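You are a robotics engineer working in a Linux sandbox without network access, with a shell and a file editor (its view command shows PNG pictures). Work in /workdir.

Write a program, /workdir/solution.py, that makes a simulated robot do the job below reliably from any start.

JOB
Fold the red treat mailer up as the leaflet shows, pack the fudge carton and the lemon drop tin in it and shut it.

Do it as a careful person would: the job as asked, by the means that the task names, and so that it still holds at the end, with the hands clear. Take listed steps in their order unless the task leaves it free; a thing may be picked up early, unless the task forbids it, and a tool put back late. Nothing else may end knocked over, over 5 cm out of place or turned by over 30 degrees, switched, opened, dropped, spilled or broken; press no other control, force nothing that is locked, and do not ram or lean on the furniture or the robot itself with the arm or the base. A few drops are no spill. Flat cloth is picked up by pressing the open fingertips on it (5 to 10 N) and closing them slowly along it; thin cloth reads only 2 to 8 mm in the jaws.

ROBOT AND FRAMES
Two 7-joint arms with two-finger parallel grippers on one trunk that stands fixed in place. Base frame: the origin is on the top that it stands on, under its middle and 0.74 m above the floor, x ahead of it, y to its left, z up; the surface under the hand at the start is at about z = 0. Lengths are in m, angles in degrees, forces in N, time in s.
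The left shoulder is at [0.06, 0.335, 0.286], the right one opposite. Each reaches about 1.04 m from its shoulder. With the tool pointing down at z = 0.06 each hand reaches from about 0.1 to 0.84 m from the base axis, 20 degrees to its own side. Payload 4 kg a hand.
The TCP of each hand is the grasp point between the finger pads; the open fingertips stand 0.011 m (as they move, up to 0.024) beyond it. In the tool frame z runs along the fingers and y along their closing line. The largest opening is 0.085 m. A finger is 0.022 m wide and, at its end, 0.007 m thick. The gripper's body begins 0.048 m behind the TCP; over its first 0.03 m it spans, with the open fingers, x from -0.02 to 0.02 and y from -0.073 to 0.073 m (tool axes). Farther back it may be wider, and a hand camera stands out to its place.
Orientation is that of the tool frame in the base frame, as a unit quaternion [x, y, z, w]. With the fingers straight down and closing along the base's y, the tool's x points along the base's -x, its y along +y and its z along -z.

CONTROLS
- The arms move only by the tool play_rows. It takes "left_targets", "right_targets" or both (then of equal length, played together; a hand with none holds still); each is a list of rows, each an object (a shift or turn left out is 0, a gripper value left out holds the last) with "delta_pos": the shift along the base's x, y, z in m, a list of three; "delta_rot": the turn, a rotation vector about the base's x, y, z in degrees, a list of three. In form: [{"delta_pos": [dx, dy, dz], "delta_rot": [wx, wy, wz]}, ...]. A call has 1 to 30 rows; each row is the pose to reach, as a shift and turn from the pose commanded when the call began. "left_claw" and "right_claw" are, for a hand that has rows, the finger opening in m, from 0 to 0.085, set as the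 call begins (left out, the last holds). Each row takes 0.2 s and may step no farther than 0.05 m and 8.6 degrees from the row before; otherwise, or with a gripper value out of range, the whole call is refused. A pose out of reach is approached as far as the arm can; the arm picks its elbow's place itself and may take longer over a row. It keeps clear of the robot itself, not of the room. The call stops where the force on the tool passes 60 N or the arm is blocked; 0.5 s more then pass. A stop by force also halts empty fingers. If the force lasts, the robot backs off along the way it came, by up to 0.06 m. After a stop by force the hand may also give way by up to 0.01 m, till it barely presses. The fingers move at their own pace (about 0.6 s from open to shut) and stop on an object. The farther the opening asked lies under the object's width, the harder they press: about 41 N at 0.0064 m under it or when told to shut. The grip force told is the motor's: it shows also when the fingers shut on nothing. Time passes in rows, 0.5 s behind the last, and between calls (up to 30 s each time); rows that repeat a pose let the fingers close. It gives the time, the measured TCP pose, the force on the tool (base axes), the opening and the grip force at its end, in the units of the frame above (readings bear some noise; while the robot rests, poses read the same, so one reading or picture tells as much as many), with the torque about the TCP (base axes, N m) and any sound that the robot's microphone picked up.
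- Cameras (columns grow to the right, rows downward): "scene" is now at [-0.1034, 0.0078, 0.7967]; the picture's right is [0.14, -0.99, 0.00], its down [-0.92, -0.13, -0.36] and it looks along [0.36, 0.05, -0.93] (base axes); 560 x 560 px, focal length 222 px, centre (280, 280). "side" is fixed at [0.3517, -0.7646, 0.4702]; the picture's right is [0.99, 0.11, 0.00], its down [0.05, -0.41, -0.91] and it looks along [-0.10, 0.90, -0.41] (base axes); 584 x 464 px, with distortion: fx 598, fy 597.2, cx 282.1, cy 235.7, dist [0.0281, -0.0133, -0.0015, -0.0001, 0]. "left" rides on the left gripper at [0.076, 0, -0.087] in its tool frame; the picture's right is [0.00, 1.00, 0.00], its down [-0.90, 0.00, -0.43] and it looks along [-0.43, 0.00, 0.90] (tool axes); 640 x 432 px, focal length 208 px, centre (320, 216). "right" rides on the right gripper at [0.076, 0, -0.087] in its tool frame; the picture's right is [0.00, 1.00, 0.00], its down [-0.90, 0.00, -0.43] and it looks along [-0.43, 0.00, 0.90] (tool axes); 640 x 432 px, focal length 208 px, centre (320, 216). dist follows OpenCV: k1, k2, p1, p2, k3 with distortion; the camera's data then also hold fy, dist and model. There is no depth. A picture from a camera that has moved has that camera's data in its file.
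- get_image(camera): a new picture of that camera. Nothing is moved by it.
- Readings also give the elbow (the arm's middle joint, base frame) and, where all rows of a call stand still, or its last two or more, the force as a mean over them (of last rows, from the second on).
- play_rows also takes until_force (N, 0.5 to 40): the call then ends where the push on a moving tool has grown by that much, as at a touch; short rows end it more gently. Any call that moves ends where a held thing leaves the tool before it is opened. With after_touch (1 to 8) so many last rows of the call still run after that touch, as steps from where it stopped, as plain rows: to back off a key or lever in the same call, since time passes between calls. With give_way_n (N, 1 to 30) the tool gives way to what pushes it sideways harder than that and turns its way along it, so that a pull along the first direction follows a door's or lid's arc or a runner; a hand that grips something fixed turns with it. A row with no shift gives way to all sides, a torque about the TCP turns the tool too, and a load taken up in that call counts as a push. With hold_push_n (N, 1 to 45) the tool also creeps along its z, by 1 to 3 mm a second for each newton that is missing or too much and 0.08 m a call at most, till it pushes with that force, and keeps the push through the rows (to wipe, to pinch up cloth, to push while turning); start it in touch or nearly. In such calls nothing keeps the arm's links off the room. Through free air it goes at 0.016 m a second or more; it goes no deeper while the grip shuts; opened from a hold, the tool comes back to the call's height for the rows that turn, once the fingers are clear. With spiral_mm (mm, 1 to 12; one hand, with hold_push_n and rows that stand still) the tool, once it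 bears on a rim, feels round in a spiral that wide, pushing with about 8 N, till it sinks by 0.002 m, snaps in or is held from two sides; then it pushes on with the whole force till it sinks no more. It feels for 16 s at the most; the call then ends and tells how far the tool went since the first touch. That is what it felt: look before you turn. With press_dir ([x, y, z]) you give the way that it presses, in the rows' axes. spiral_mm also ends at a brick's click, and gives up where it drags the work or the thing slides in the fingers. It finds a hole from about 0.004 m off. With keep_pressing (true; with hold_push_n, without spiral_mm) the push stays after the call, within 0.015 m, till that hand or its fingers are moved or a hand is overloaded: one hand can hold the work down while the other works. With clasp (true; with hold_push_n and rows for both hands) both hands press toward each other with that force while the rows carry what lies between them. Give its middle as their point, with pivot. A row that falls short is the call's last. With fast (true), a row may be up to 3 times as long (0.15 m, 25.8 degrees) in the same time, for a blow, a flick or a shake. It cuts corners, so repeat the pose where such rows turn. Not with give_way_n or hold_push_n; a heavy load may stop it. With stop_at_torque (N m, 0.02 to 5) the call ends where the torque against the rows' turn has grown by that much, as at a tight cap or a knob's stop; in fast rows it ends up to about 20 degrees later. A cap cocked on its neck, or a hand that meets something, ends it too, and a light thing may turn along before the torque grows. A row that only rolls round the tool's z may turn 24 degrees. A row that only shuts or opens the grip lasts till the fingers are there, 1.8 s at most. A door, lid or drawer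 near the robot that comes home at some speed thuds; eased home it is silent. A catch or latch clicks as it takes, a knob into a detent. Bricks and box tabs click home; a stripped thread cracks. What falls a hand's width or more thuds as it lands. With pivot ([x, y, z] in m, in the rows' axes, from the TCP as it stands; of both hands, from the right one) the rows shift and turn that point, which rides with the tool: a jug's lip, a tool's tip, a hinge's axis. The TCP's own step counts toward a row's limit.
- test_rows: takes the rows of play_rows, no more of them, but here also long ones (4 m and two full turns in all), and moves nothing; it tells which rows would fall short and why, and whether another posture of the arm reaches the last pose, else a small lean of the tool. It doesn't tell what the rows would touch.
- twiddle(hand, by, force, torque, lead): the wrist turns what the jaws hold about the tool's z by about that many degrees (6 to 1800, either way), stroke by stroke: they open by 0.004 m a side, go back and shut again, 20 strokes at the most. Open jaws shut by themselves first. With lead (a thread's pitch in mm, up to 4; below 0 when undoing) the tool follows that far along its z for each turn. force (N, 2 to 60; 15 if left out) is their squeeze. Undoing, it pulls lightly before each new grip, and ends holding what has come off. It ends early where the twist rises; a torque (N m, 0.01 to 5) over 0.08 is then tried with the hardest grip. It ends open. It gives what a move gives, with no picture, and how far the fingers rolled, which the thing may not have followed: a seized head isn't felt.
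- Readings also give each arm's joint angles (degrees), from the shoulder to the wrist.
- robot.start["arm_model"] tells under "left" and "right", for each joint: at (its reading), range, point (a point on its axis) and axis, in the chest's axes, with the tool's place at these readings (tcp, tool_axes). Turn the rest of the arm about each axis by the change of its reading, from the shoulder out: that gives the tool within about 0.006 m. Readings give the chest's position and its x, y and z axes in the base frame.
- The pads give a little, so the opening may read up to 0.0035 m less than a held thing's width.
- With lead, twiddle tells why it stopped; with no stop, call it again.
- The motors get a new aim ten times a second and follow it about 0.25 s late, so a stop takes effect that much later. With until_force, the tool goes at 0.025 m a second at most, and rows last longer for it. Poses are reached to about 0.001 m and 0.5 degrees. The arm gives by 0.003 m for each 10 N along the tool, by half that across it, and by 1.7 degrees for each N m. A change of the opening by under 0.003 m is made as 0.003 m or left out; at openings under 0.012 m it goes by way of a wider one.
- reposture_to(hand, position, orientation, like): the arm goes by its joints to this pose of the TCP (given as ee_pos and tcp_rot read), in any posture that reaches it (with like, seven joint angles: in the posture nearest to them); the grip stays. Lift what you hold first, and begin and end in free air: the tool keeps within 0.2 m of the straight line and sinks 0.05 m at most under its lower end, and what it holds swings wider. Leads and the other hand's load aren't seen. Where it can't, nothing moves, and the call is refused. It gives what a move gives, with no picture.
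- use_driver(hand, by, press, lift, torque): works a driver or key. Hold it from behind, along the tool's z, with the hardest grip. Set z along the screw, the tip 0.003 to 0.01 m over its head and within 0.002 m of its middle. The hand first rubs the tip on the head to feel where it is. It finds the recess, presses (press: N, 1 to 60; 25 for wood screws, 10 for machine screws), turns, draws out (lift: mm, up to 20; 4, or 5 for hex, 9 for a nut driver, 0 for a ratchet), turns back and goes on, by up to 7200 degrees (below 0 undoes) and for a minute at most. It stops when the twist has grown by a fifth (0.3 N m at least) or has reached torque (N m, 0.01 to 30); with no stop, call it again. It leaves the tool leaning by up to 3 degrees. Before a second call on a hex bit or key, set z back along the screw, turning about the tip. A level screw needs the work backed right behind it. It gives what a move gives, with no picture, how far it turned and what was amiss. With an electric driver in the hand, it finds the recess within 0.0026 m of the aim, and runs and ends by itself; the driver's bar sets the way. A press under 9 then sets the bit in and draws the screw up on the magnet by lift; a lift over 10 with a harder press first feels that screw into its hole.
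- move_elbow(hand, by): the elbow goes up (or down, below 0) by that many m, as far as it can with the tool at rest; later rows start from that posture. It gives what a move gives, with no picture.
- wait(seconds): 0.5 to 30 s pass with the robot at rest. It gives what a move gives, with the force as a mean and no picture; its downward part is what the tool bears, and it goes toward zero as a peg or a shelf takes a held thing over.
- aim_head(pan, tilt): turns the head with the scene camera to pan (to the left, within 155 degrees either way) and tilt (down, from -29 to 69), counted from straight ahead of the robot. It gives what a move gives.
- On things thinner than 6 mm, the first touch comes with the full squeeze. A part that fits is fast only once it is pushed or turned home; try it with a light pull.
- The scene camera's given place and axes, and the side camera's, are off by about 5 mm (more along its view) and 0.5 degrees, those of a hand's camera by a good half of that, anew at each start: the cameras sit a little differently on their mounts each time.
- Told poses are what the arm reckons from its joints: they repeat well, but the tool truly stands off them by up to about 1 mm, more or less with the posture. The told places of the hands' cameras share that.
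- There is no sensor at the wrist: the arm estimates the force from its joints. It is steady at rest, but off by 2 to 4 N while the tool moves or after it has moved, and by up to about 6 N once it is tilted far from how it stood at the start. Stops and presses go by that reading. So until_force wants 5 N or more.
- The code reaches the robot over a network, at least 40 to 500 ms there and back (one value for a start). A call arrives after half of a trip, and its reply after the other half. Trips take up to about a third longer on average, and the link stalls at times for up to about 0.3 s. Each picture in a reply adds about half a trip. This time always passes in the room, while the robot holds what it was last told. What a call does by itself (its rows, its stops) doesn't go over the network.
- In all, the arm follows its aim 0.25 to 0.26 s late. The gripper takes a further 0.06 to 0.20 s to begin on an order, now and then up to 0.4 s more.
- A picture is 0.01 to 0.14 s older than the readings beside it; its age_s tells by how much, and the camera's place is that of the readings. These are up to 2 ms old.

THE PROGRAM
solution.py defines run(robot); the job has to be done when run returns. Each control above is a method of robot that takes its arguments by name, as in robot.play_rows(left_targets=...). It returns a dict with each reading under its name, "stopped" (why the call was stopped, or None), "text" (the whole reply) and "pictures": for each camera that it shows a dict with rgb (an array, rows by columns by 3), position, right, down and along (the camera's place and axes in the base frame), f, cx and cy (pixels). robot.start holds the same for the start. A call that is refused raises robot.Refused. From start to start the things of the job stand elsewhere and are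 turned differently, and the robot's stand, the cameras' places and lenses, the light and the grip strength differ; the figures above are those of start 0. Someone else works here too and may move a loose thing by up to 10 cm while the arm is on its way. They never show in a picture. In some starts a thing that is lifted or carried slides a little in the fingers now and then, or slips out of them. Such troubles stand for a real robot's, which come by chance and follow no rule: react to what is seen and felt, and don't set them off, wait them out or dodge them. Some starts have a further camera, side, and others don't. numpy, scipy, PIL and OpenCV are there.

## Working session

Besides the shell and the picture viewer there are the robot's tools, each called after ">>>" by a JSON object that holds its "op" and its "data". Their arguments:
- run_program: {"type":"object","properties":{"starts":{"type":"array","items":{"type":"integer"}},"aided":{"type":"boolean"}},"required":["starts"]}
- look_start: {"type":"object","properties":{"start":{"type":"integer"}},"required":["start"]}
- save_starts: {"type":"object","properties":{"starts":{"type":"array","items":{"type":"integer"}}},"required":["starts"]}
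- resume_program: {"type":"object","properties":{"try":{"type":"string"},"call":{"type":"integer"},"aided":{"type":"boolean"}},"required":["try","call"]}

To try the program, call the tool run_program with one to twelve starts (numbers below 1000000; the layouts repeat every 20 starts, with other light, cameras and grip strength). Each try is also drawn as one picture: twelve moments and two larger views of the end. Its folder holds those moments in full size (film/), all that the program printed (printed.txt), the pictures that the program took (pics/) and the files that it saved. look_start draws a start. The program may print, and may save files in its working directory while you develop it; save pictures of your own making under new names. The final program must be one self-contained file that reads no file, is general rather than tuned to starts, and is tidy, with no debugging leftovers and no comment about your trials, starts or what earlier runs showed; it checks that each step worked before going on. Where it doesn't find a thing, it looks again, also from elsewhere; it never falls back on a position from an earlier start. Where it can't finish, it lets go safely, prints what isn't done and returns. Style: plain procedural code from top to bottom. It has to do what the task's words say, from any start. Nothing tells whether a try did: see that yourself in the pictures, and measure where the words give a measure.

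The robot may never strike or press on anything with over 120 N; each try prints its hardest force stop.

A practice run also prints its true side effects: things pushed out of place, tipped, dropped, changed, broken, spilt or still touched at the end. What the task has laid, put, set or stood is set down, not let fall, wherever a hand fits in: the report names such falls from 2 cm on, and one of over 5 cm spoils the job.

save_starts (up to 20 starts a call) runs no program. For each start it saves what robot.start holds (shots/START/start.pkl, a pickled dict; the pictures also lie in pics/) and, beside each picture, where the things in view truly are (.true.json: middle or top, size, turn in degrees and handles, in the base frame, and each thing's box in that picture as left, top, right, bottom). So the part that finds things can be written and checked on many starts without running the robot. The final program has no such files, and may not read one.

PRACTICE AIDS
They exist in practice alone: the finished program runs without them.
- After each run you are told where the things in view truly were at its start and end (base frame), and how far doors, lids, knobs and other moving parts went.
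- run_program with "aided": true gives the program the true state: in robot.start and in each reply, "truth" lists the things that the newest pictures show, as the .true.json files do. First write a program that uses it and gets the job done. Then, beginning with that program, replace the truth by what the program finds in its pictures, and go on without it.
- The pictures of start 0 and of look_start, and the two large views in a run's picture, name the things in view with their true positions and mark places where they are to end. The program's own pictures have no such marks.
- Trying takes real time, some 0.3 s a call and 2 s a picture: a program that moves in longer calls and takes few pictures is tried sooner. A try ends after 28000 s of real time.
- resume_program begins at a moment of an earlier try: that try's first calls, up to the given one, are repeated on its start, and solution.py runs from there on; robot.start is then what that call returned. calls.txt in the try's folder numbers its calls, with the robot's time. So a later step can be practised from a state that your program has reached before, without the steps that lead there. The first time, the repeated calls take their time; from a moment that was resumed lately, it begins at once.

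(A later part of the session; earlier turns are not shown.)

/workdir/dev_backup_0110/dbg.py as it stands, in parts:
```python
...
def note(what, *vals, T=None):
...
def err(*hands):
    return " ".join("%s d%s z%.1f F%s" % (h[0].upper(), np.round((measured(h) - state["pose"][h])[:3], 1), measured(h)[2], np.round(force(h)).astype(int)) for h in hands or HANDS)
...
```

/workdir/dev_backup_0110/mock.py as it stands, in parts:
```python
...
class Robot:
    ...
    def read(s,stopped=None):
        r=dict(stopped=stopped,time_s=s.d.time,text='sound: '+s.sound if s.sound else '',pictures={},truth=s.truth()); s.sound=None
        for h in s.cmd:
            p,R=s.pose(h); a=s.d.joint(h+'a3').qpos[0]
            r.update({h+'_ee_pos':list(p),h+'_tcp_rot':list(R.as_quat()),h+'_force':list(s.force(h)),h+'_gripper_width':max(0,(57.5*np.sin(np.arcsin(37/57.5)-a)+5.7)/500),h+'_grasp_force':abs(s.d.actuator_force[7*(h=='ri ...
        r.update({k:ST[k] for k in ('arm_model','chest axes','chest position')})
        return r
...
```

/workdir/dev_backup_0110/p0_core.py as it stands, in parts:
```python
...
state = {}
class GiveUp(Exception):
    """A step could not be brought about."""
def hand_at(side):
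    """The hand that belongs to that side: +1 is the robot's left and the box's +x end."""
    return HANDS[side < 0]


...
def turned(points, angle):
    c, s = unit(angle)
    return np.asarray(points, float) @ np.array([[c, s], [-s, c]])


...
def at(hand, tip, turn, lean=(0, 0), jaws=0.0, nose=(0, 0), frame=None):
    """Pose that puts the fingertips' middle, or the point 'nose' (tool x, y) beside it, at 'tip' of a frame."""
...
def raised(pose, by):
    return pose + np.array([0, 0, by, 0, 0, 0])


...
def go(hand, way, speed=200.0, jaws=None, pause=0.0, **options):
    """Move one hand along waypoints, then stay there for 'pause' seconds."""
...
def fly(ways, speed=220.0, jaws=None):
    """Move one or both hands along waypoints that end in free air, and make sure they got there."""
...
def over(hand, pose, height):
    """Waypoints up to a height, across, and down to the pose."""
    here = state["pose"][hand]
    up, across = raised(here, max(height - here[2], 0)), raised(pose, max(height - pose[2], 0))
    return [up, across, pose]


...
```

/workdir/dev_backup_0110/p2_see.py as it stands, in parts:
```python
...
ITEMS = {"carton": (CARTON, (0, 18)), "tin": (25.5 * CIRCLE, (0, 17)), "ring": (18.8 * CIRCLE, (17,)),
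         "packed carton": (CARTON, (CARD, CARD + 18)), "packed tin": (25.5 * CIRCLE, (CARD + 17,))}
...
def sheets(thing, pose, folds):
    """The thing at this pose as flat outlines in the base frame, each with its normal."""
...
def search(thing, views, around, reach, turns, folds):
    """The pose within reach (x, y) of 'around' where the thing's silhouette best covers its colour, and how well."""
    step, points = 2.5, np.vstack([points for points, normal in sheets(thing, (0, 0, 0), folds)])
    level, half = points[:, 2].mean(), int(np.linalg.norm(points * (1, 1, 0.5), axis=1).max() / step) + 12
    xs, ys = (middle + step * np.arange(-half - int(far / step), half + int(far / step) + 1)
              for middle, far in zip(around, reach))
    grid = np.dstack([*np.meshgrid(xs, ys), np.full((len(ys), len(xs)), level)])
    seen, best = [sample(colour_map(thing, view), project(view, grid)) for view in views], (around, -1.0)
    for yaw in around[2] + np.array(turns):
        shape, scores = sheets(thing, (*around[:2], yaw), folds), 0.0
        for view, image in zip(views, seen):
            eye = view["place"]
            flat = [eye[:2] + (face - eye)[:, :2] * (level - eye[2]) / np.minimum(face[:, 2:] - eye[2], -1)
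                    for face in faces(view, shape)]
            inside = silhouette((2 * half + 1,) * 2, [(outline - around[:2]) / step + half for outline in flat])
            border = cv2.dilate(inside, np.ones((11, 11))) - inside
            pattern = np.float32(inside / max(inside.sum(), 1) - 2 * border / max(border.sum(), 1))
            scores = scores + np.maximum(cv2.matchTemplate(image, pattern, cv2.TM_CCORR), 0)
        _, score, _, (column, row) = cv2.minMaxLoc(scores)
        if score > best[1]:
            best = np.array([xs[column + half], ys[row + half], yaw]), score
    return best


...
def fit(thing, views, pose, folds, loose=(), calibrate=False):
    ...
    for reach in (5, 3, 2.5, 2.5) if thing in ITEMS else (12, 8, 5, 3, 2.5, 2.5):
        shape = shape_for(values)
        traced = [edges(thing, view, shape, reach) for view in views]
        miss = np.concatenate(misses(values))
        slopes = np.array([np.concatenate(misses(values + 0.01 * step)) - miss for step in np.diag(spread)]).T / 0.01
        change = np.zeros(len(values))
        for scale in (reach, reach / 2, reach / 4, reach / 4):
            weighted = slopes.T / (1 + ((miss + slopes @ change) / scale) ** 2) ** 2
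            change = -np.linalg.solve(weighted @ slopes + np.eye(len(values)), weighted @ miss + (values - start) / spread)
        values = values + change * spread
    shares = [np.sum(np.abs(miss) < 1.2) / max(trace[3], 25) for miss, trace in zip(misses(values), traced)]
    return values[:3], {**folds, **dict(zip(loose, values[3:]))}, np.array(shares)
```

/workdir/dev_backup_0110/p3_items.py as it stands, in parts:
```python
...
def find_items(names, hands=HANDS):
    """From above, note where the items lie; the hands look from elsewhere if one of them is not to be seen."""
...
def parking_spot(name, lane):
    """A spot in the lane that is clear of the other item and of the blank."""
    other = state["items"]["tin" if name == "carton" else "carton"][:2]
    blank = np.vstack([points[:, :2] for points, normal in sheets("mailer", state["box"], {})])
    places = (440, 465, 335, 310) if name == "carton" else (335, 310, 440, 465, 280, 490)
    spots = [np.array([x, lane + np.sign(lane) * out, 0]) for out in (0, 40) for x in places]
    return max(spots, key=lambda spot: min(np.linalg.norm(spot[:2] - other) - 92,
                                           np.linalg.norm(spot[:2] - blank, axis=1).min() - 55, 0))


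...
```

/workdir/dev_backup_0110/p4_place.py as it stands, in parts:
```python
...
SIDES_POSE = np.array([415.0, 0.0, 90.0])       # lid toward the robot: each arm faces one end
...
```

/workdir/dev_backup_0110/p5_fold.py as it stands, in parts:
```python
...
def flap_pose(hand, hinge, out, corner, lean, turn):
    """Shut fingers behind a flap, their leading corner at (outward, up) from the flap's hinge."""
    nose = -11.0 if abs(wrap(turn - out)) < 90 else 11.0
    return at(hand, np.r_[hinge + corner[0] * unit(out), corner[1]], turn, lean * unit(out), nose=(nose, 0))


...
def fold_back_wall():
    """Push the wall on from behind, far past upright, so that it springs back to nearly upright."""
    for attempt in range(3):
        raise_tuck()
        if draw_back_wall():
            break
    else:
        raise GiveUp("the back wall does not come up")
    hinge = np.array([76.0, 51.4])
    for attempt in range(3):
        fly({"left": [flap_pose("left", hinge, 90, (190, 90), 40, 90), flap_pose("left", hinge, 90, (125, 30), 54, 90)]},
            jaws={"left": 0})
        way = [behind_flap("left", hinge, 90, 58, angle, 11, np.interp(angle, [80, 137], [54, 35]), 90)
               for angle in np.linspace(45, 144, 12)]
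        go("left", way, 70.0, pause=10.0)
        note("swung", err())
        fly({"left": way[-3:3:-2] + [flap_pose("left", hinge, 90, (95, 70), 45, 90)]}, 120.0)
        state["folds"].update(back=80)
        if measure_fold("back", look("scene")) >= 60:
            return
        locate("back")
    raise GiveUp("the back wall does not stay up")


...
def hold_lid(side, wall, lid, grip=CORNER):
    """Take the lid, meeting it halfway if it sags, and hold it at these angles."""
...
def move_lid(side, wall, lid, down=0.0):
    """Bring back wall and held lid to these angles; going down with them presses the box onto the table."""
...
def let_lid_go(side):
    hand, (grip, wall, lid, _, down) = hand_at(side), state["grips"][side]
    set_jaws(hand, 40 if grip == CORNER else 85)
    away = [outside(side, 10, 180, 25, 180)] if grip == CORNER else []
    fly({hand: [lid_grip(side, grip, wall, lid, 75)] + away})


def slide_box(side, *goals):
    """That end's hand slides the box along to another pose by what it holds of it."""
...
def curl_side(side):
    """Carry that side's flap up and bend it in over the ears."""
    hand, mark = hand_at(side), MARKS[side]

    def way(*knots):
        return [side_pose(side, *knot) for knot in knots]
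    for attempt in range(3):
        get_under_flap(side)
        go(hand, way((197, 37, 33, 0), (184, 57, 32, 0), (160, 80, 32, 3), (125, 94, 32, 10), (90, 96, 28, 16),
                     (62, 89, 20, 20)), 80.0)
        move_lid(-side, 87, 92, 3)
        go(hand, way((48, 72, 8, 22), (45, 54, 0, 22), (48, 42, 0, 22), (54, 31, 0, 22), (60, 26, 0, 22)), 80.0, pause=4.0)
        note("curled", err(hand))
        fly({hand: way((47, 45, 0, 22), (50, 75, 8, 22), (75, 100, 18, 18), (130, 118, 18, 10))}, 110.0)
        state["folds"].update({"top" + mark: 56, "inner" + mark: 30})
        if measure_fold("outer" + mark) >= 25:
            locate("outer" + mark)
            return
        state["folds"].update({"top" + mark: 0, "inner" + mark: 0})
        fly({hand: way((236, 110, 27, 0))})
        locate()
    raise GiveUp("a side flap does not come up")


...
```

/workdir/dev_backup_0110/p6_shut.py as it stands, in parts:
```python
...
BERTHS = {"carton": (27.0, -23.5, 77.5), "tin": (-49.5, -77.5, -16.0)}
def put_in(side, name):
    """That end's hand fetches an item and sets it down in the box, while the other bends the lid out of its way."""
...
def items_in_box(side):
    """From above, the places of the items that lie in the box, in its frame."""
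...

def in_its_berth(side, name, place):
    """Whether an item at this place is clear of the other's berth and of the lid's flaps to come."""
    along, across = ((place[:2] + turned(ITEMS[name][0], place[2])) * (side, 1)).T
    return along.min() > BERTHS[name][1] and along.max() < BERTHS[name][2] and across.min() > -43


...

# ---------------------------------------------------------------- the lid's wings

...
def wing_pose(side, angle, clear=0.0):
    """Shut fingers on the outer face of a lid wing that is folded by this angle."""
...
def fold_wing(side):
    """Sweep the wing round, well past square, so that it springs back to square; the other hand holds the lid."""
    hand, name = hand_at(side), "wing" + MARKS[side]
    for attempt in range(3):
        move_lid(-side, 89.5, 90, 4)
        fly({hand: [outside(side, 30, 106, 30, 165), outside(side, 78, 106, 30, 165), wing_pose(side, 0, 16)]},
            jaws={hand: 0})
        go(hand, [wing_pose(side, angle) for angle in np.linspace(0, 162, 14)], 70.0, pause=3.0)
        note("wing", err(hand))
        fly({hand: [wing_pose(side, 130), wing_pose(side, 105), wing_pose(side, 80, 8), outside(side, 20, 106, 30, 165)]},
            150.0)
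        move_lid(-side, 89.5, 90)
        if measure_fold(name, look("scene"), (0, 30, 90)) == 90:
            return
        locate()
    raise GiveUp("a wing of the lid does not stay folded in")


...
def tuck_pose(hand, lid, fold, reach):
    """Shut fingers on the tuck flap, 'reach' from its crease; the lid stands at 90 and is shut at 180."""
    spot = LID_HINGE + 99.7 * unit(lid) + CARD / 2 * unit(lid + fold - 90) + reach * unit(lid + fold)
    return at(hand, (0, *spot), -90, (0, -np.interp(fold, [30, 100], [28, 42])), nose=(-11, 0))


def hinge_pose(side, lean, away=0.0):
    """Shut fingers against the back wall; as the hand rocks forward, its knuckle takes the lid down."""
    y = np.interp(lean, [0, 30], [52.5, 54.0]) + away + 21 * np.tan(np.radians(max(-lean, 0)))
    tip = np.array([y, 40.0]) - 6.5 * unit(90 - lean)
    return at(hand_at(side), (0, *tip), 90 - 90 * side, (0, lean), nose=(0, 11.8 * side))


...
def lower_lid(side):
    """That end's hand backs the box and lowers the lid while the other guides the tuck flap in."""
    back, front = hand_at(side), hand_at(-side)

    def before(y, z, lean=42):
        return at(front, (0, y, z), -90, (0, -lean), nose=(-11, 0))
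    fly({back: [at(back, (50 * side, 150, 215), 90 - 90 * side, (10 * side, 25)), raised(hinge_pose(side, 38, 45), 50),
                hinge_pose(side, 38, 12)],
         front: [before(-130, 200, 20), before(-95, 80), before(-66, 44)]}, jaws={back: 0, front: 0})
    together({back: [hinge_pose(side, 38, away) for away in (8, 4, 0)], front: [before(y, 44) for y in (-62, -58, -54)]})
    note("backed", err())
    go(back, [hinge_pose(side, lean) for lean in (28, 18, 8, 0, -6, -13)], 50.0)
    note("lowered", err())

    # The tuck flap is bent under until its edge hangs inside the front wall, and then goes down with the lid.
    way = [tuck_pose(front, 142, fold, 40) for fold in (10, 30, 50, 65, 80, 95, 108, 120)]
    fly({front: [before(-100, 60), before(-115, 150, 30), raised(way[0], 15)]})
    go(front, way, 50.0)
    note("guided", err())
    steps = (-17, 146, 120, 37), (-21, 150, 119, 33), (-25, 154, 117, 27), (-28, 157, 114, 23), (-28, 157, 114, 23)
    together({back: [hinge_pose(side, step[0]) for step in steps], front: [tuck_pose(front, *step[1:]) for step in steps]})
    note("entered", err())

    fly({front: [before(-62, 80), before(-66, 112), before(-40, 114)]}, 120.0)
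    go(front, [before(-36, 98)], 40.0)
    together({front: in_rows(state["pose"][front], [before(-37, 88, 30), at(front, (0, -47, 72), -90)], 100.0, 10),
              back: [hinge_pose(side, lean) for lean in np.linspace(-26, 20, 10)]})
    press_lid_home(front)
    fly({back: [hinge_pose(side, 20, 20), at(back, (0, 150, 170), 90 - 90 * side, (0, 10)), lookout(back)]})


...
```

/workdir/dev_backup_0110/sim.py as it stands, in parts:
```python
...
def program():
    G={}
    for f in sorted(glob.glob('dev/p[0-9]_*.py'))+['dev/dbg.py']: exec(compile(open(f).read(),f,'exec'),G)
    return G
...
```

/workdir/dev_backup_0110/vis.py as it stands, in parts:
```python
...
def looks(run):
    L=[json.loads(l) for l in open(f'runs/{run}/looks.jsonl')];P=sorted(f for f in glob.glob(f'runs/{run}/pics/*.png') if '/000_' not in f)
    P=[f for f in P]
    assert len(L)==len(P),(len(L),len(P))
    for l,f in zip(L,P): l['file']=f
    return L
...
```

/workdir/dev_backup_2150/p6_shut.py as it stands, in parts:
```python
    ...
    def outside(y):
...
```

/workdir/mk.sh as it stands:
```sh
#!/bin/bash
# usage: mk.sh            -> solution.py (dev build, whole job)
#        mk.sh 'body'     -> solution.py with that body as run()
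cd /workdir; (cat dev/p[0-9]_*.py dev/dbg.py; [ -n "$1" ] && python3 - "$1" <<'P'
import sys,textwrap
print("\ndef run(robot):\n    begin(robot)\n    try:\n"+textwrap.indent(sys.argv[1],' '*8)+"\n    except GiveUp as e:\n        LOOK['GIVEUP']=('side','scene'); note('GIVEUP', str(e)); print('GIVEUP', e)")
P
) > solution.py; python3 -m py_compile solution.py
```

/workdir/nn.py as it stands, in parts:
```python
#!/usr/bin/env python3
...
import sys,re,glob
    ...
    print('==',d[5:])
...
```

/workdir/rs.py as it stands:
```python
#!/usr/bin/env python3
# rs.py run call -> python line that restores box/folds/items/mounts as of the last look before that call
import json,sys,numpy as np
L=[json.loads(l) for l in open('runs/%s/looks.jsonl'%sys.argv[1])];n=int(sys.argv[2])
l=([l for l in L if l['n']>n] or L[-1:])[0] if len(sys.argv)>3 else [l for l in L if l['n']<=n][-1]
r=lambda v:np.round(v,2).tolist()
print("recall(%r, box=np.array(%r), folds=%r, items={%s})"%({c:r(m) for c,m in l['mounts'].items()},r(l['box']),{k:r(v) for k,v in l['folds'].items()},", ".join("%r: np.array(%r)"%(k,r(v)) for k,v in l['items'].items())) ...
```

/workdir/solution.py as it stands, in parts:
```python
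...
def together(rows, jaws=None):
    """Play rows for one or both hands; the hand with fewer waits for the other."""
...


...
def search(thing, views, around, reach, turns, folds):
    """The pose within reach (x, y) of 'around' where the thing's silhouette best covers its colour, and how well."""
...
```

```bash
cd /workdir && python3 nn.py 075_start112 'half|down|pressed|curled|under|in box|near|picked|lowered|items|LOC.*ow' 'ow|wt|iw|.ow|.wt|.iw' | cut -c1-170
```

```text
== 075_start112
17 #13 items carton 202.7 [1 -1.5 3] tin 193.1 [1.5 -3 -0]
19 #15 near carton 70.5 [52.6] [-1.5 -1.5 3] [-0.3 -2.3 0.6]
24 #18 picked 42.0 0 0.0 R d[-0.4 -0.2 -0.2] z25.0 F[0 0 3]
28 #21 lowered R d[0 0 0] z25.2 F[-2 0 3] | off -1.3 1.3 -0.2
32 #26 items carton 138.6 [0.5 -1 0] tin 194.8 [-1 -3 -0]
36 #28 near tin 68.2 [100] [1.5 -0.5 -0] [0.4 -1.7 -0]
40 #31 picked 50.4 6 0.0 R d[-0.4 -0.3 0.6] z25.4 F[1 0 6]
44 #34 lowered R d[0 0 0] z25.4 F[0 1 2] | off -1.3 1.3 -0.2
48 #39 items carton 138.1 [0.5 -1 0] tin 169.7 [-1 -2.5 -0]
307 #196 under L d[-0.1 -0.1 3.1] z145.2 F[-1 1 6] R d[0.5 -0.4 -0.6] z31.5 F[-2 0 0]
318 #199 curled R d[0.4 0.3 0.6] z48.9 F[-2 2 4]
320 #206 LOC [69 28 50] moved [-0.2 1.1 0.7] low~48 | off -0.8 0.9 -0.7 liw=28 low=51 lwt=56
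333 #216 LOC [68 66 31] moved [-0.2 1.3 0.4] | off 0.2 1.7 -0.4 liw=28 low=50 lwt=56
343 #224 under L d[-0.1 0.2 -0.2] z31.9 F[0 1 -2] R d[-0.1 -0.2 3.4] z145.5 F[-4 0 10]
354 #227 curled L d[-0.2 -0.2 0.2] z48.5 F[1 -3 0]
356 #234 LOC [61 49 32] moved [-0.3 0.7 0.3] row~50 | off 1.5 -0.0 -0.7 liw=28 lwt=56 riw=28 row=51 rwt=56
370 #244 half 30.4 L d[0.2 0.8 0.6] z61.4 F[1 -1 1]
378 #250 down 9.2 L d[0.6 1.2 9.4] z43.9 F[-3 3 22] 0
384 #255 pressed L d[0.7 -1.3 11.1] z86.1 F[-1 1 23] 1
392 #265 LOC [83 11 63] moved [1.3 -3.1 0.2] | off -1.3 1.1 -0.2 riw=86 row=90 rwt=94
408 #275 half 28.8 R d[0.9 -0.9 1.1] z61.9 F[-4 -2 5]
416 #281 down 9.7 R d[0.2 -0.6 8] z42.5 F[-4 -6 20] 2
421 #286 pressed R d[0.4 1.3 11.3] z86.0 F[-6 -3 28] 2
425 #292 LOC [81 66 72] moved [-2 1.6 -0.5] lid~0 | off 0.7 -0.4 0.2 liw=85 low=90 lwt=94 riw=86 row=90 rwt=93
438 #300 LOC [69 20 36] moved [1.3 0.6 0.5] | off -0.4 -0.2 -0.5 liw=85 low=90 lwt=94 riw=86 rwt=93
445 #303 near carton 73.1 [44.7] [-2 -1 0] [-1.1 -2.2 1.6]
449 #306 picked 42.0 0 0.0 R d[-0.4 -0.1 -0.3] z24.9 F[-1 0 2]
456 #309 lowered R d[0 0 0] z34.2 F[0 2 2] | off 0.2 -8.7 0.5 tilt 5 f(-28 9 z18 a-1) liw=85 low=90 lwt=94 riw=86 rwt=93
463 #315 LOC [70 24 52] moved [0.5 -0.9 0.2] | off -0.6 -0.2 -0.6 f(-28 16 z12 a0) lwt=92 riw=87 row=90 rwt=92
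463 #316 near packed carton 86.0 [60] [1.1 -2.9 0.6] [2.2 -2 0]
463 #316 near packed tin 5.5 [13.9] [62.6 274.1 0] [58.4 274.7 0]
463 #316 in box [-29.5 12.9 -0.6]
468 #319 near tin 75.7 [100] [-1 -2.5 -0] [-0.4 -1.5 -0]
473 #322 picked 50.4 0 0.0 R d[-1.2 0.6 0.1] z23.9 F[0 0 3]
480 #325 lowered R d[0 0 0] z39.1 F[1 2 3] | off -1.6 -5.1 -0.6 tilt 3 f(-29 17 z14 a0) l(51 6 z24 a3) liw=87 lwt=92 riw=88 row=90 rwt=92
488 #332 LOC [73 28 45] moved [-0.5 0 -0.3] | off -0.5 0.7 -0.4 f(-28 18 z12 a0) l(51 6 z12 a4) lwt=92 riw=88 row=90 rwt=91
488 #333 near packed carton 86.8 [62.5] [-1.2 -1.8 0.4] [1.6 -2.3 -0.6]
488 #333 near packed tin 85.2 [94.4] [-0.2 -1.3 -0] [0.4 -1.4 -0]
488 #333 in box [-30 16.2 -1] [49.6 5.6 0.3]
504 #344 LOC [72 28 55] moved [-0.7 0.1 0.1] | off -0.8 0.2 -0.4 tilt 1 f(-29 19 z13 a0) l(51 8 z12 a4) lwt=92 riw=88 row=90 rwt=91
504 #345 near packed carton 69.2 [56.1] [-0.5 -1.4 0.4] [1.5 -1.5 -0.2]
504 #345 near packed tin 79.9 [86.1] [1.5 -1.9 -0] [0.4 -1 -0]
504 #345 in box [-29.9 17.1 -0.7] [49.8 7.4 0.2]
519 #356 LOC [70 24 49] moved [-0.2 0 -0] | off -0.6 0.2 -0.4 tilt 1 f(-29 19 z13 a0) l(51 8 z12 a5) lwt=91 riw=88 row=90 rwt=91
519 #357 near packed carton 71.6 [59.5] [-0.6 -1.6 0.4] [1.4 -1.7 -0.7]
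519 #357 near packed tin 80.0 [86.1] [1.4 -2.1 -0] [0.1 -1 -0]
519 #357 in box [-29.9 17.2 -1.1] [49.9 7.8 -0]
534 #368 LOC [71 24 49] moved [-0.8 0.4 -0.1] | off -1.1 0.3 -0.3 f(-28 19 z13 a0) l(52 9 z12 a4) lwt=91 riw=88 row=90 rwt=91
534 #369 near packed carton 71.4 [54.8] [-0.2 -2.1 0.3] [1.7 -2.3 -0.3]
534 #369 near packed tin 77.8 [75] [1.8 -2.6 -0] [0.2 -1.4 -0]
534 #369 in box [-30.1 17.1 -0.6] [49.8 8.2 0.1]
549 #380 LOC [75 22 52] moved [0 -0.3 0] | off -1.1 0.6 -0.4 tilt 1 f(-29 19 z13 a0) l(52 9 z12 a5) lwt=91 riw=89 row=90 rwt=91
549 #381 near packed carton 69.4 [62.5] [0.1 -1.2 0.4] [1.8 -1.3 -0.2]
549 #381 near packed tin 77.6 [77.8] [-0.4 0.8 -0] [0.2 -0.4 -0]
549 #381 in box [-30.1 17.3 -0.6] [49.8 8.4 0.1]
565 #392 LOC [67 25 57] moved [-1 -0.4 0.3] | off 0.3 0.2 -0.7 f(-29 19 z13 a0) l(51 9 z12 a5) lwt=91 riw=89 row=90 rwt=90
565 #393 near packed carton 71.3 [60] [-1 -2.4 0.7] [0.9 -2.5 -0.6]
565 #393 near packed tin 79.3 [80.6] [-0.5 -0.4 -0] [0 -1.3 -0]
565 #393 in box [-29.9 17.3 -1.2] [50.1 8.4 0.2]
580 #404 LOC [74 23 57] moved [0.3 -0.1 -0] | off -1.3 0.7 -0.6 tilt 1 f(-29 19 z13 a0) l(52 9 z12 a5) lwt=91 riw=89 row=90 rwt=90
580 #405 near packed carton 70.3 [63.4] [0.2 -1.2 0.6] [1.7 -1.3 -0.5]
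580 #405 near packed tin 79.9 [86.1] [-0.3 -0.2 -0] [0 -1.1 -0]
580 #405 in box [-30.1 17.6 -1.1] [50 8.6 0.1]
595 #416 LOC [72 23 59] moved [-0.7 -0.1 -0] | off -0.5 0.8 -0.6 tilt 1 f(-29 19 z13 a0) l(51 8 z12 a5) lwt=90 riw=89 row=90 rwt=90
595 #417 near packed carton 71.2 [65] [0 -1.9 0.6] [1.3 -2.1 -0.7]
595 #417 near packed tin 81.0 [91.7] [-0.5 -2.4 -0] [0 -1 -0]
595 #417 in box [-30.3 17.8 -1.3] [49.9 8.3 0.1]
612 #428 LOC [71 25 53] moved [-0.1 -0.1 0] | off -1.3 0.5 -0.6 tilt 1 f(-29 19 z13 a0) l(51 8 z12 a5) lwt=90 riw=89 row=90 rwt=90
612 #429 near packed carton 70.1 [60] [0 -1 0.6] [2 -1.3 -0.1]
612 #429 near packed tin 79.4 [86.1] [2 -1.5 -0] [0.6 -0.3 -0]
612 #429 in box [-30.1 17.1 -0.7] [50 7.7 0.1]
627 #440 LOC [70 27 52] moved [-0.2 0.2 -0] | off -0.2 0.8 -0.6 f(-29 20 z12 a0) l(51 8 z12 a4) lwt=90 riw=90 row=90 rwt=90
627 #441 near packed carton 68.8 [65] [0.8 -2.1 0.6] [2.2 -1.5 -0.8]
627 #441 near packed tin 80.1 [88.9] [1.8 -2.6 -0] [0.3 -1.2 -0]
627 #441 in box [-29.5 18 -1.4] [50.1 7.9 0.3]
633 #446 LOC [88 28 8] moved [1.9 0.8 0.5] | off -2.9 0.2 -0.5 f(-28 20 z12 a-1) l(52 8 z12 a4) lwt=90 riw=90 row=90 rwt=90
663 #465 LOC [58 47 43] moved [-2.5 1.7 0.4] | off 0.5 0.3 -0.4 f(-28 20 z12 a-1) l(51 7 z12 a4) liw=89 low=90 lwt=90 rwt=90
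683 #476 LOC [74 38 41] moved [-0.7 -1 -1.1] | off 0.7 -0.0 1.1 f(-28 20 z12 a-1) l(51 4 z12 a3) liw=89 low=90 lwt=90 rwt=90
687 #482 LOC [81 38 76] moved [0 -0.1 0.3] lid~2 tf~15 | off 0.7 0.1 0.8 f(-28 20 z12 a-1) l(51 4 z12 a3) liw=89 low=90 lwt=90 riw=90 rwt=90
695 #486 lowered L d[0.5 0.5 0] z54.5 F[2 0 -1] R d[0.7 -1.1 0.5] z60.2 F[0 -2 4] | off 0.7 -1.9 -0.2 tilt 1 f(-28 20 z13 a-1) l(51 4 z12 a4) liw=89 lwt=90 rwt=90
```

```bash
cd /workdir && grep -A9 -h SLIPPED runs/075_start108/notes.txt runs/070_start13/notes.txt runs/069_start18/notes.txt | sed -E 's/ [a-z]+=-?[0-9]+//g; s/ +/ /g' | cut -c1-170; python3 - <<'E'
import json
for r,n in (('075_start108',334),):
    for l in open('runs/%s/looks.jsonl'%r):
        l=json.loads(l)
        if n<l['n']<n+16:
            print(l['n'],[(t['name'],t['centre'],t.get('tilt')) for t in l['truth'] or [] if 'tin' in t['name'].split()])
E
sed -n 330,338p runs/075_start108/calls.txt; grep -B3 -h SLIPPED runs/075_start108/notes.txt | cut -c1-150
```

```text
 494 #334 SLIPPED R d[0. 0. 0.] z127.8 F[ 0 -1 0]
 500 #337 lid moved L d[0.3 0.4 0. ] z146.9 F[ 0 -2 2]
 500 #340 LOC [85 33 58] moved [-0.7 -0.5 0.3] | off 0.6 0.6 -0.3 tilt 0 f(-29 15 z12 a0)
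 500 #341 near packed carton 86.1 [75.] [-1.2 -0.7 0.3] [ 2.4 -0.7 0.4]
 500 #341 near packed tin 5.0 [16.7] [ 55.3 158.3 0. ] [ 48.3 157.9 0. ]
 500 #341 in box [-28.1 13.3 0.1]
 503 #345 items tin 133.4 [ 0. -1. 0.]
 504 #349 LOC [92 33 55] moved [ 0.2 -0.2 -0.1] | off 0.4 0.7 -0.2 tilt 0 f(-28 16 z12 a0)
 506 #350 lid moved L d[ 0.6 0.1 -0.6] z136.4 F[ 1 -3 1]
 509 #352 near tin 72.0 [100.] [ 0. -1. 0.] [0.3 0. 0. ]
--
 29 #20 SLIPPED L d[0. 0. 0.] z53.8 F[-2 2 1]
 34 #25 items carton 219.1 [-2. -0.5 4. ] tin 166.3 [-2.5 0.5 -0. ]
 39 #28 near carton 72.6 [94.7] [-2. -0.5 4. ] [-0.6 0.1 -0.1]
 43 #31 picked 42.0 0 -0.0 L d[ 0. 0.3 -0. ] z25.2 F[-2 0 2]
 > #33 stopped in row 4 (left hand): the force on the tool changed by as much as was as 
 48 #34 lowered L d[0. 0. 0.] z25.5 F[0 2 2] | off -0.2 -0.3 -0.2 tilt 0 
 53 #39 items carton 148.7 [1.5 2. 0. ] tin 166.0 [ 0. 0.5 -0. ]
 56 #41 near tin 71.2 [100.] [-2.5 0.5 -0. ] [-1.3 0.4 -0. ]
 61 #44 picked 50.0 12 0.0 L d[-0.1 -0.5 0.1] z25.7 F[-2 -1 0]
 > #46 stopped in row 4 (left hand): the force on the tool changed by as much as was as 
338 [('lemon drop tin', [0.345, -0.204, 0.009], 0)]
339 [('lemon drop tin', [0.345, -0.204, 0.009], 0)]
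340 [('lemon drop tin', [0.345, -0.204, 0.009], 0)]
341 [('lemon drop tin', [0.345, -0.204, 0.009], 0)]
343 [('lemon drop tin', [0.345, -0.204, 0.009], 0)]
344 [('lemon drop tin', [0.345, -0.204, 0.009], 0)]
345 [('lemon drop tin', [0.345, -0.204, 0.009], 0)]
347 [('lemon drop tin', [0.345, -0.204, 0.009], 0)]
348 [('lemon drop tin', [0.345, -0.204, 0.009], 0)]
349 [('lemon drop tin', [0.345, -0.204, 0.009], 0)]
330 485.0 s get_image
331 486.0 s play_rows
332 487.5 s play_rows
333 489.3 s play_rows
334 493.6 s play_rows
335 494.7 s play_rows
336 498.3 s play_rows
337 500.0 s play_rows
338 500.1 s get_image
 485 #330 near tin 72.5 [100.] [0. 0. 0.] [ 0.3 -0.   0. ]
 489 #333 picked 50.5 0 0.0 R d[-0.2 -0.1 -0.6] z23.2 F[ 0 -2  0]
     > #334 stopped in row 20 (right hand): the held thing left the tool; the commanded pose 
 494 #334 SLIPPED R d[0. 0. 0.] z127.8 F[ 0 -1  0]
```

```bash
cd /workdir && for d in runs/070* runs/075*; do echo $d $(grep -h "side " $d/notes.txt | head -1 | awk '{print $4}') $(grep -h -E "LOC.* f\(" $d/notes.txt | sed -E 's/.*tilt [0-9]+ //; s/ [a-z]+=-?[0-9]+//g' | sed -n '1p;2p;$p' | tr '\n' '|') $(grep -h "in box" $d/notes.txt | head -2 | sed -E 's/.*in box//; s/ +/ /g' | tr '\n' '|'); done | cut -c1-260
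```

```text
runs/070_start0 -1 f(-27 15 z12 a0)|f(-26 16 z12 a-1) l(51 5 z12 a43)|f(-27 15 z12 a-1) l(51 -0 z12 a43)| [-26.3 13.2 -0.7]| [-26.4 13.9 -0.1] [50.4 4.1 -0.2]|
runs/070_start13 -1 f(-24 15 z12 a-2)|f(-25 16 z12 a-2) l(49 3 z12 a-63)|f(-25 15 z12 a-2) l(49 0 z12 a-62)| [-25.1 13.3 -1.7]| [-25.3 15.2 -1.8] [48.8 4.6 0.5]|
runs/070_start22 1 f(27 15 z12 a0)|f(26 14 z12 a0) l(-54 1 z12 a83)|f(27 13 z12 a0) l(-50 -5 z12 a82)| [26.7 13. 0.8]| [26.7 13.6 0.4] [-53.5 1.8 0.1]|
runs/070_start38 1
runs/070_start5 -1 f(-25 15 z12 a0)|f(-25 17 z12 a0) l(52 3 z12 a-10)|f(-25 15 z12 a-1) l(48 3 z12 a-10)| [-24.5 13.4 0.2]| [-24.3 14.7 -0.4] [52.2 2.7 -0.3]|
runs/070_start9 -1 f(-30 17 z12 a0)|f(-30 21 z12 a0) l(49 8 z12 a42)|f(-30 18 z12 a0) l(49 5 z12 a42)| [-28.6 15.5 0.6]| [-28.7 17.8 0. ] [49.9 8.1 0.6]|
runs/075_start101 -1 f(-27 14 z12 a-1)|f(-27 15 z13 a0) l(52 3 z12 a9)|f(-27 14 z12 a0) l(50 -0 z12 a8)| [-26. 12.4 0.4]| [-26.1 14.5 -0.2] [51.6 3.9 0.4]|
runs/075_start103 -1 f(-32 19 z12 a-1)|f(-27 20 z12 a-1)|f(-28 20 z12 a-1) l(48 -0 z12 a79)| [-32.5 19.1 -1.8]| [-27.5 18.3 -0.7]|
runs/075_start104 1 f(26 14 z12 a-2)|f(27 15 z13 a-2) l(-50 4 z12 a37)|f(26 15 z12 a-2) l(-50 1 z12 a37)| [26. 11.7 -2.4]| [26.1 13.2 -2.2] [-51.2 3.2 -0.3]|
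runs/075_start106 -1 f(-28 18 z12 a1)|f(-28 20 z12 a0) l(52 5 z12 a-32)|f(-28 20 z12 a0) l(51 -0 z12 a-33)| [-28.9 15.3 0.4]| [-29. 18.5 0.2] [50.6 5. 0.5]|
runs/075_start108 -1 f(-28 13 z12 a-1)|f(-29 15 z12 a0)|f(-29 17 z12 a-1) l(49 -2 z12 a-45)| [-28.7 12. -0.8]| [-28.1 13.3 0.1]|
runs/075_start110 -1 f(-29 14 z12 a0)|f(-28 18 z12 a0) l(50 4 z12 a-71)|f(-28 16 z12 a-1) l(49 -1 z12 a-71)| [-28. 12.9 0.1]| [-29.4 15.4 -1. ] [48. 4. 0.1]|
runs/075_start111 -1 f(-29 17 z12 a0)|f(-29 27 z12 a1) l(49 5 z12 a-44)|f(-30 26 z12 a0) l(49 2 z12 a-45)| [-27.6 15.4 0.7]| [-28.8 24.2 1.2] [49.6 4.8 0.1]|
runs/075_start112 -1 f(-28 16 z12 a0)|f(-28 18 z12 a0) l(51 6 z12 a4)|f(-28 20 z12 a-1) l(51 4 z12 a3)| [-29.5 12.9 -0.6]| [-30. 16.2 -1. ] [49.6 5.6 0.3]|
```

```bash
cd /workdir && python3 - <<'E'
p='dev/p6_shut.py';s=open(p).read()
a=s.index('def in_its_berth');b=s.index('# ---------------------------------------------------------------- the lid\'s wings')
s=s[:a]+'''def out_of_berth(side, name, place):
    """How far an item at this place reaches into the other's berth or under the lid's flaps to come."""
    along, across = ((place[:2] + turned(ITEMS[name][0], place[2])) * (side, 1)).T
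    return max(BERTHS[name][1] - along.min(), along.max() - BERTHS[name][2], -43 - across.min())


def drag_item(side, name, place):
    """Shift an item in the box to its berth by pressing the fingertips on its top."""
    hand, give = hand_at(side), 2.0
    shift = np.array([side * BERTHS[name][0] - place[0], max(-place[1], 0)])

    def on_top(z):
        return at(hand, (place[0], np.clip(place[1] - 5, -15, 4), z), 90 - 90 * side)
    move_lid(-side, 89.5, 64, 1)
    fly({hand: [on_top(150), on_top(70)]}, jaws={hand: 0})
    go(hand, [on_top(12)], 25.0, until_force=8)
    start = raised(state["pose"][hand], -2.5)
    end = start + np.r_[turned(shift * (1 + give / np.linalg.norm(shift)), state["box"][2]), 0, 0, 0, 0]
    go(hand, [start, end], 15.0, pause=0.4)
    note("dragged", shift, err(hand))
    fly({hand: [raised(end, 50)]}, 60.0)


def pack_items(side):
    hand, places, tried = hand_at(side), {}, set()
    hold_lid(-side, 89.5, 90)
    fly({hand: [outside(side, -20, 100, 0, 170)]})
    slide_box(-side, SIDES_POSE + (0, 50 * side, 25 * side))
    for attempt in range(14):
        astray = {name: out_of_berth(side, name, place) - 0.25 * attempt for name, place in places.items()}
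        missing = [name for name in BERTHS if name not in places]
        if max(astray.values(), default=0) > 0:
            name = max(astray, key=astray.get)
            drag_item(side, name, places[name])
        elif missing:
            if missing[0] in tried:
                find_items(missing[:1], [hand])
            tried.add(missing[0])
            put_in(side, missing[0])
        else:
            fly({hand: over(hand, outside(side, -20, 100, 10, 170), 150)})
            return
        places = items_in_box(side)
    raise GiveUp("the items do not come to lie flat in the box")


'''+s[b:]
open(p,'w').write(s)
E
sed -n 324,329p runs/075_start112/calls.txt
./mk.sh "$(python3 rs.py 075_start112 326)
state['grips'][1]=(CORNER,89.5,64,0.0,1.0); side=-1
ONLY[0]='xx'
places=items_in_box(side)
for name,dx in (('carton',0),('tin',0),('carton',-4),('carton',0),('tin',3),('tin',0)):
    old=BERTHS[name]; BERTHS[name]=(old[0]+dx*(-1),)+old[1:]
    drag_item(side,name,places[name]); BERTHS[name]=old
    places=items_in_box(side)
"
```

```text
324 480.0 s play_rows
325 480.0 s get_image
326 481.2 s play_rows
327 485.2 s play_rows
328 485.9 s play_rows
329 487.6 s play_rows
```

>>> {"op": "resume_program", "data": {"try": "075_start112", "call": 326, "aided": true}}

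```text
start 112: the program ran to its end; ended at 594 s after 81 calls; force stops 0; side effects: treat box lid is still touched; treat box right dust is still touched; picture: runs/076_start112/film.png
truly, at the start (base frame, m): red treat mailer middle [0.291, 0.125, 0.002], turned -27.0 degrees; fudge carton middle [0.349, -0.066, 0.009], turned 177.0 degrees; red treat mailer inside top [0.293, 0.128, 0.003], turned -27.0 degrees; lemon drop tin middle [0.251, -0.192, 0.009], turned -142.0 degrees; red treat mailer lid middle [0.363, 0.267, 0.002], turned to -0.0 degrees (shut 90.0, open 0.0); red treat mailer right lid wing middle [0.455, 0.221, 0.002], turned to 0.0 degrees (shut 90.0, open 0.0); red treat mailer back wall middle [0.327, 0.197, 0.002], turned to -0.0 degrees (shut 90.0, open 0.0); red treat mailer tuck flap middle [0.396, 0.334, 0.002], turned to -0.0 degrees (shut 90.0, open 0.0); red treat mailer right back ear middle [0.427, 0.145, 0.002], turned to 0.0 degrees (shut 90.0, open 0.0); red treat mailer right front ear middle [0.356, 0.004, 0.002], turned to -0.0 degrees (shut 90.0, open 0.0); red treat mailer right inner wall middle [0.457, 0.041, 0.002], turned to -0.0 degrees (shut 90.0, open 0.0); red treat mailer left lid wing middle [0.271, 0.314, 0.002], turned to 0.0 degrees (shut 90.0, open 0.0); red treat mailer right wall top middle [0.429, 0.055, 0.002], turned to -0.0 degrees (shut 90.0, open 0.0); red treat mailer left back ear middle [0.226, 0.246, 0.002], turned to 0.0 degrees (shut 90.0, open 0.0); red treat mailer right outer wall middle [0.4, 0.07, 0.002], turned to -0.0 degrees (shut 90.0, open 0.0); mailer leaflet middle [0.663, 0.154, 0.133], turned -94.0 degrees
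truly, at the end (base frame, m): red treat mailer middle [0.427, -0.054, 0.002], turned 67.0 degrees; fudge carton middle [0.401, -0.073, 0.013], turned 66.0 degrees; red treat mailer inside top [0.423, -0.052, 0.003], turned 67.0 degrees; lemon drop tin middle [0.433, -0.005, 0.012], turned 71.0 degrees; red treat mailer right lid wing middle [0.42, 0.061, 0.111], turned to -0.0 degrees (shut 90.0, open 0.0); red treat mailer tuck flap middle [0.391, -0.039, 0.182], turned to 29.5 degrees (shut 90.0, open 0.0); red treat mailer lid middle [0.38, -0.034, 0.11], turned to -1.3 degrees (shut 90.0, open 0.0); red treat mailer right wall top middle [0.462, 0.029, 0.06], turned to 90.2 degrees (shut 90.0, open 0.0); red treat mailer right back ear middle [0.435, 0.04, 0.03], turned to 89.4 degrees (shut 90.0, open 0.0); red treat mailer right inner wall middle [0.461, 0.026, 0.032], turned to 89.0 degrees (shut 90.0, open 0.0); red treat mailer right outer wall middle [0.463, 0.032, 0.031], turned to 89.5 degrees (shut 90.0, open 0.0); red treat mailer left lid wing middle [0.339, -0.129, 0.11], turned to -0.2 degrees (shut 90.0, open 0.0); red treat mailer right front ear middle [0.489, 0.018, 0.029], turned to 89.4 degrees (shut 90.0, open 0.0); red treat mailer back wall middle [0.38, -0.034, 0.031], turned to 90.5 degrees (shut 90.0, open 0.0); red treat mailer left wall top middle [0.392, -0.137, 0.06], turned to 90.7 degrees (shut 90.0, open 0.0); red treat mailer front wall middle [0.474, -0.074, 0.03], turned to 89.6 degrees (shut 90.0, open 0.0)
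truly, parts that move: red treat mailer lid turns from 90 (shut) to 0 (open) degrees: -0 at the start, -22 to 8.2 on the way, -1.3 at the end; red treat mailer right lid wing turns from 90 (shut) to 0 (open) degrees: 0 at the start, -0.4 to 0.5 on the way, -0 at the end; red treat mailer back wall turns from 90 (shut) to 0 (open) degrees: -0 at the start, -0 to 140 on the way, 90.5 at the end; red treat mailer tuck flap turns from 90 (shut) to 0 (open) degrees: -0 at the start, -1.4 to 106.6 on the way, 29.5 at the end; red treat mailer right back ear turns from 90 (shut) to 0 (open) degrees: 0 at the start, -8.1 to 147.3 on the way, 89.4 at the end; red treat mailer right front ear turns from 90 (shut) to 0 (open) degrees: -0 at the start, -26.8 to 160.7 on the way, 89.4 at the end; red treat mailer right inner wall turns from 90 (shut) to 0 (open) degrees: -0 at the start, -0 to 110.3 on the way, 89 at the end; red treat mailer left lid wing turns from 90 (shut) to 0 (open) degrees: 0 at the start, -0.2 to 0.6 on the way, -0.2 at the end
```

```bash
cd /workdir && python3 nn.py 076 'drag|in box|LOC|>' xx
```

```text
== 076_start112
488 #6 LOC [66 26 48] moved [-0.8 0.1 -0.3] | off -0.2 0.6 -0.3 f(-28 18 z12 a0) l(51 6 z12 a4)
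488 #7 in box [-29.6 15.9 -1.1] [49.7 5.7 0.3]
> #10 row 12 (right hand): the force on the tool changed by as much as was
498 #12 dragged [2.6 0] R d[-0.3 -2.6 0.9] z44.9 F[-3 -2 8] | off -0.4 -6.1 0.7 f(-28 18 z12 a0) l(51 8 z11 a4)
505 #18 LOC [70 25 47] moved [-1 -3.4 0.6] | off 0.3 0.5 0.1 f(-28 18 z12 a-1) l(51 6 z12 a4)
505 #19 in box [-28.5 15.7 -0.6] [50.3 6.5 0.3]
> #22 row 12 (right hand): the force on the tool changed by as much as was
515 #24 dragged [-0.8 0] R d[1 1.1 1.9] z44.4 F[0 1 7] | off 0.5 -4.9 0.1 f(-28 18 z12 a0) l(49 8 z12 a4)
522 #30 LOC [72 22 48] moved [0.4 -2 0.3] | off -0.3 0.2 -0.1 tilt 1 f(-28 18 z13 a-1) l(47 13 z12 a4)
522 #31 in box [-28.8 16.6 -0.5] [45.7 12.4 0.2]
> #34 row 12 (right hand): the force on the tool changed by as much as was
533 #36 dragged [-2.2 0] R d[0.9 -0.2 1.5] z44.9 F[0 2 9] | off 0.0 -2.9 -0.1 f(-31 18 z12 a-1) l(47 14 z11 a4)
540 #43 LOC [68 25 52] moved [0.1 -1 0.2] | off -0.0 0.3 -0.3 f(-32 18 z12 a-1) l(47 13 z12 a4)
540 #44 in box [-32.7 15.5 -0.4] [45.8 12.4 0.2]
> #47 row 12 (right hand): the force on the tool changed by as much as was
551 #49 dragged [5.7 0] R d[-0.7 -2.7 1.7] z45.0 F[-3 -4 9] | off 1.6 -3.4 0.7 f(-28 17 z12 a-1) l(47 12 z11 a4)
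558 #55 LOC [62 30 51] moved [-0.7 -1.3 0.3] | off 1.5 -0.2 0.5 f(-27 18 z12 a-1) l(47 12 z12 a3)
558 #56 in box [-27.4 14.9 -0.4] [47.2 12.2 0.1]
> #59 row 12 (right hand): the force on the tool changed by as much as was
568 #61 dragged [5.3 0] R d[-0.7 -2.1 1.2] z44.0 F[-1 -4 9] | off 2.1 -4.3 0.5 f(-28 17 z12 a-1) l(51 12 z11 a4)
576 #68 LOC [73 23 51] moved [1.6 -2.5 0.4] | off -0.2 0.1 0.1 f(-27 18 z13 a-1) l(53 15 z12 a4)
576 #69 in box [-28.5 15.3 -0.8] [52 14.4 0.2]
> #72 row 12 (right hand): the force on the tool changed by as much as was
586 #74 dragged [-2.5 0] R d[0.9 1.4 1.8] z44.2 F[1 2 8] | off 0.4 -4.0 0.1 f(-28 17 z12 a0) l(50 15 z12 a4)
593 #80 LOC [77 21 49] moved [0.3 -1.9 0.3] | off -0.6 -0.3 -0.3 f(-28 17 z12 a-1) l(47 14 z12 a4)
593 #81 in box [-28.4 14.6 -1] [46.4 12.8 0.2]
```

```bash
cd /workdir && cat > final.py <<'E'
#!/usr/bin/env python3
# builds the tidy solution.py from dev/p*.py
import glob,re
s=''.join(open(f).read() for f in sorted(glob.glob('dev/p[0-9]_*.py')))
s=''.join(l for l in s.splitlines(True) if not re.match(r'\s*(note\w*|watch)\(',l))
s=re.sub(r'\n{4,}','\n\n\n',s)
open('solution.py','w').write(s)
compile(s,'solution.py','exec')
assert not re.search(r'\b(note\w*|watch|err|say|item_error|truth)\(',s)
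print(len(s.splitlines()),'lines, longest',max(map(len,s.splitlines())))
E
python3 - <<'E'
p='/workdir/dev/p0_core.py';s=open(p).read()
if not s.startswith('"""'):
    s='''"""Fold the red treat mailer up, pack the fudge carton and the lemon drop tin in it and shut it.

The order is the leaflet's: front and back wall up, ears in, side walls up and rolled over the ears until their
tabs click, items in, the lid's wings and tuck flap in, lid shut. Card springs back, so each crease is bent well
past its angle and then checked in the pictures. Lengths are in mm, angles in degrees and forces in N.
"""
'''+s
open(p,'w').write(s)
E
python3 final.py && (python3 -m pyflakes solution.py || python3 -m flake8 --version); python3 - <<'E'
import ast,re
s=open('/workdir/solution.py').read();t=ast.parse(s)
names=[n.name for n in t.body if isinstance(n,ast.FunctionDef)]+[x.id for n in t.body if isinstance(n,ast.Assign) for tt in n.targets for x in ast.walk(tt) if isinstance(x,ast.Name)]
print('unused',[n for n in names if len(re.findall(r'\b%s\b'%n,s))<2])
for f in t.body:
    if isinstance(f,ast.FunctionDef):
        st={x.id for x in ast.walk(f) if isinstance(x,ast.Name) and isinstance(x.ctx,ast.Store)}|{a.arg for x in ast.walk(f) if isinstance(x,ast.arguments) for a in x.args}
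        ld={x.id for x in ast.walk(f) if isinstance(x,ast.Name) and isinstance(x.ctx,ast.Load)}
        u=st-ld-{'_','attempt'}
        if u: print(f.name,u)
print([ (i+1,len(l)) for i,l in enumerate(s.splitlines()) if len(l)>120])
E
```

```text
1402 lines, longest 123
unused ['run']
search {'normal'}
parking_spot {'normal'}
let_lid_go {'down'}
[(404, 123), (857, 121), (1073, 123), (1260, 122), (1322, 121), (1330, 123)]
python3.13: No module named pyflakes
python3.13: No module named flake8
```

```bash
cd /workdir && for n in 404 857 1073 1260 1322 1330; do sed -n "${n}p" solution.py; done; python3 - <<'E'
def sub(p,a,b):
    s=open(p).read(); assert a in s,(p,a); open(p,'w').write(s.replace(a,b))
sub('dev/p2_see.py','for points, normal in sheets(thing, (0, 0, 0), folds)','for points, _ in sheets(thing, (0, 0, 0), folds)')
sub('dev/p3_items.py','for points, normal in sheets("mailer"','for points, _ in sheets("mailer"')
sub('dev/p5_fold.py','(grip, wall, lid, _, down) = hand_at(side), state["grips"][side]','(grip, wall, lid) = hand_at(side), state["grips"][side][:3]')
sub('dev/p2_see.py','''            change = -np.linalg.solve(weighted @ slopes + np.eye(len(values)), weighted @ miss + (values - start) / spread)
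''','''            change = -np.linalg.solve(weighted @ slopes + np.eye(len(values)),
                                      weighted @ miss + (values - start) / spread)
''')
sub('dev/p5_fold.py','''        fly({"left": [flap_pose("left", hinge, 90, (190, 90), 40, 90), flap_pose("left", hinge, 90, (125, 30), 54, 90)]},
            jaws={"left": 0})
''','''        fly({"left": [flap_pose("left", hinge, 90, (190, 90), 40, 90),
                      flap_pose("left", hinge, 90, (125, 30), 54, 90)]}, jaws={"left": 0})
''')
sub('dev/p5_fold.py','''(54, 31, 0, 22), (60, 26, 0, 22)), 80.0, pause=4.0)
''','''(54, 31, 0, 22), (60, 26, 0, 22)),
           80.0, pause=4.0)
''')
sub('dev/p6_shut.py','''        fly({hand: [wing_pose(side, 130), wing_pose(side, 105), wing_pose(side, 80, 8), outside(side, 20, 106, 30, 165)]},
            150.0)
''','''        fly({hand: [wing_pose(side, 130), wing_pose(side, 105), wing_pose(side, 80, 8),
                    outside(side, 20, 106, 30, 165)]}, 150.0)
''')
sub('dev/p6_shut.py','''    together({back: [hinge_pose(side, 38, away) for away in (8, 4, 0)], front: [before(y, 44) for y in (-62, -58, -54)]})
''','''    together({back: [hinge_pose(side, 38, away) for away in (8, 4, 0)],
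              front: [before(y, 44) for y in (-62, -58, -54)]})
''')
sub('dev/p6_shut.py','''    together({back: [hinge_pose(side, step[0]) for step in steps], front: [tuck_pose(front, *step[1:]) for step in steps]})
''','''    together({back: [hinge_pose(side, step[0]) for step in steps],
              front: [tuck_pose(front, *step[1:]) for step in steps]})
''')
E
python3 final.py; cp solution.py final_v1.py
```

```text
            change = -np.linalg.solve(weighted @ slopes + np.eye(len(values)), weighted @ miss + (values - start) / spread)
        fly({"left": [flap_pose("left", hinge, 90, (190, 90), 40, 90), flap_pose("left", hinge, 90, (125, 30), 54, 90)]},
        go(hand, way((48, 72, 8, 22), (45, 54, 0, 22), (48, 42, 0, 22), (54, 31, 0, 22), (60, 26, 0, 22)), 80.0, pause=4.0)
        fly({hand: [wing_pose(side, 130), wing_pose(side, 105), wing_pose(side, 80, 8), outside(side, 20, 106, 30, 165)]},
    together({back: [hinge_pose(side, 38, away) for away in (8, 4, 0)], front: [before(y, 44) for y in (-62, -58, -54)]})
    together({back: [hinge_pose(side, step[0]) for step in steps], front: [tuck_pose(front, *step[1:]) for step in steps]})
1406 lines, longest 120
```

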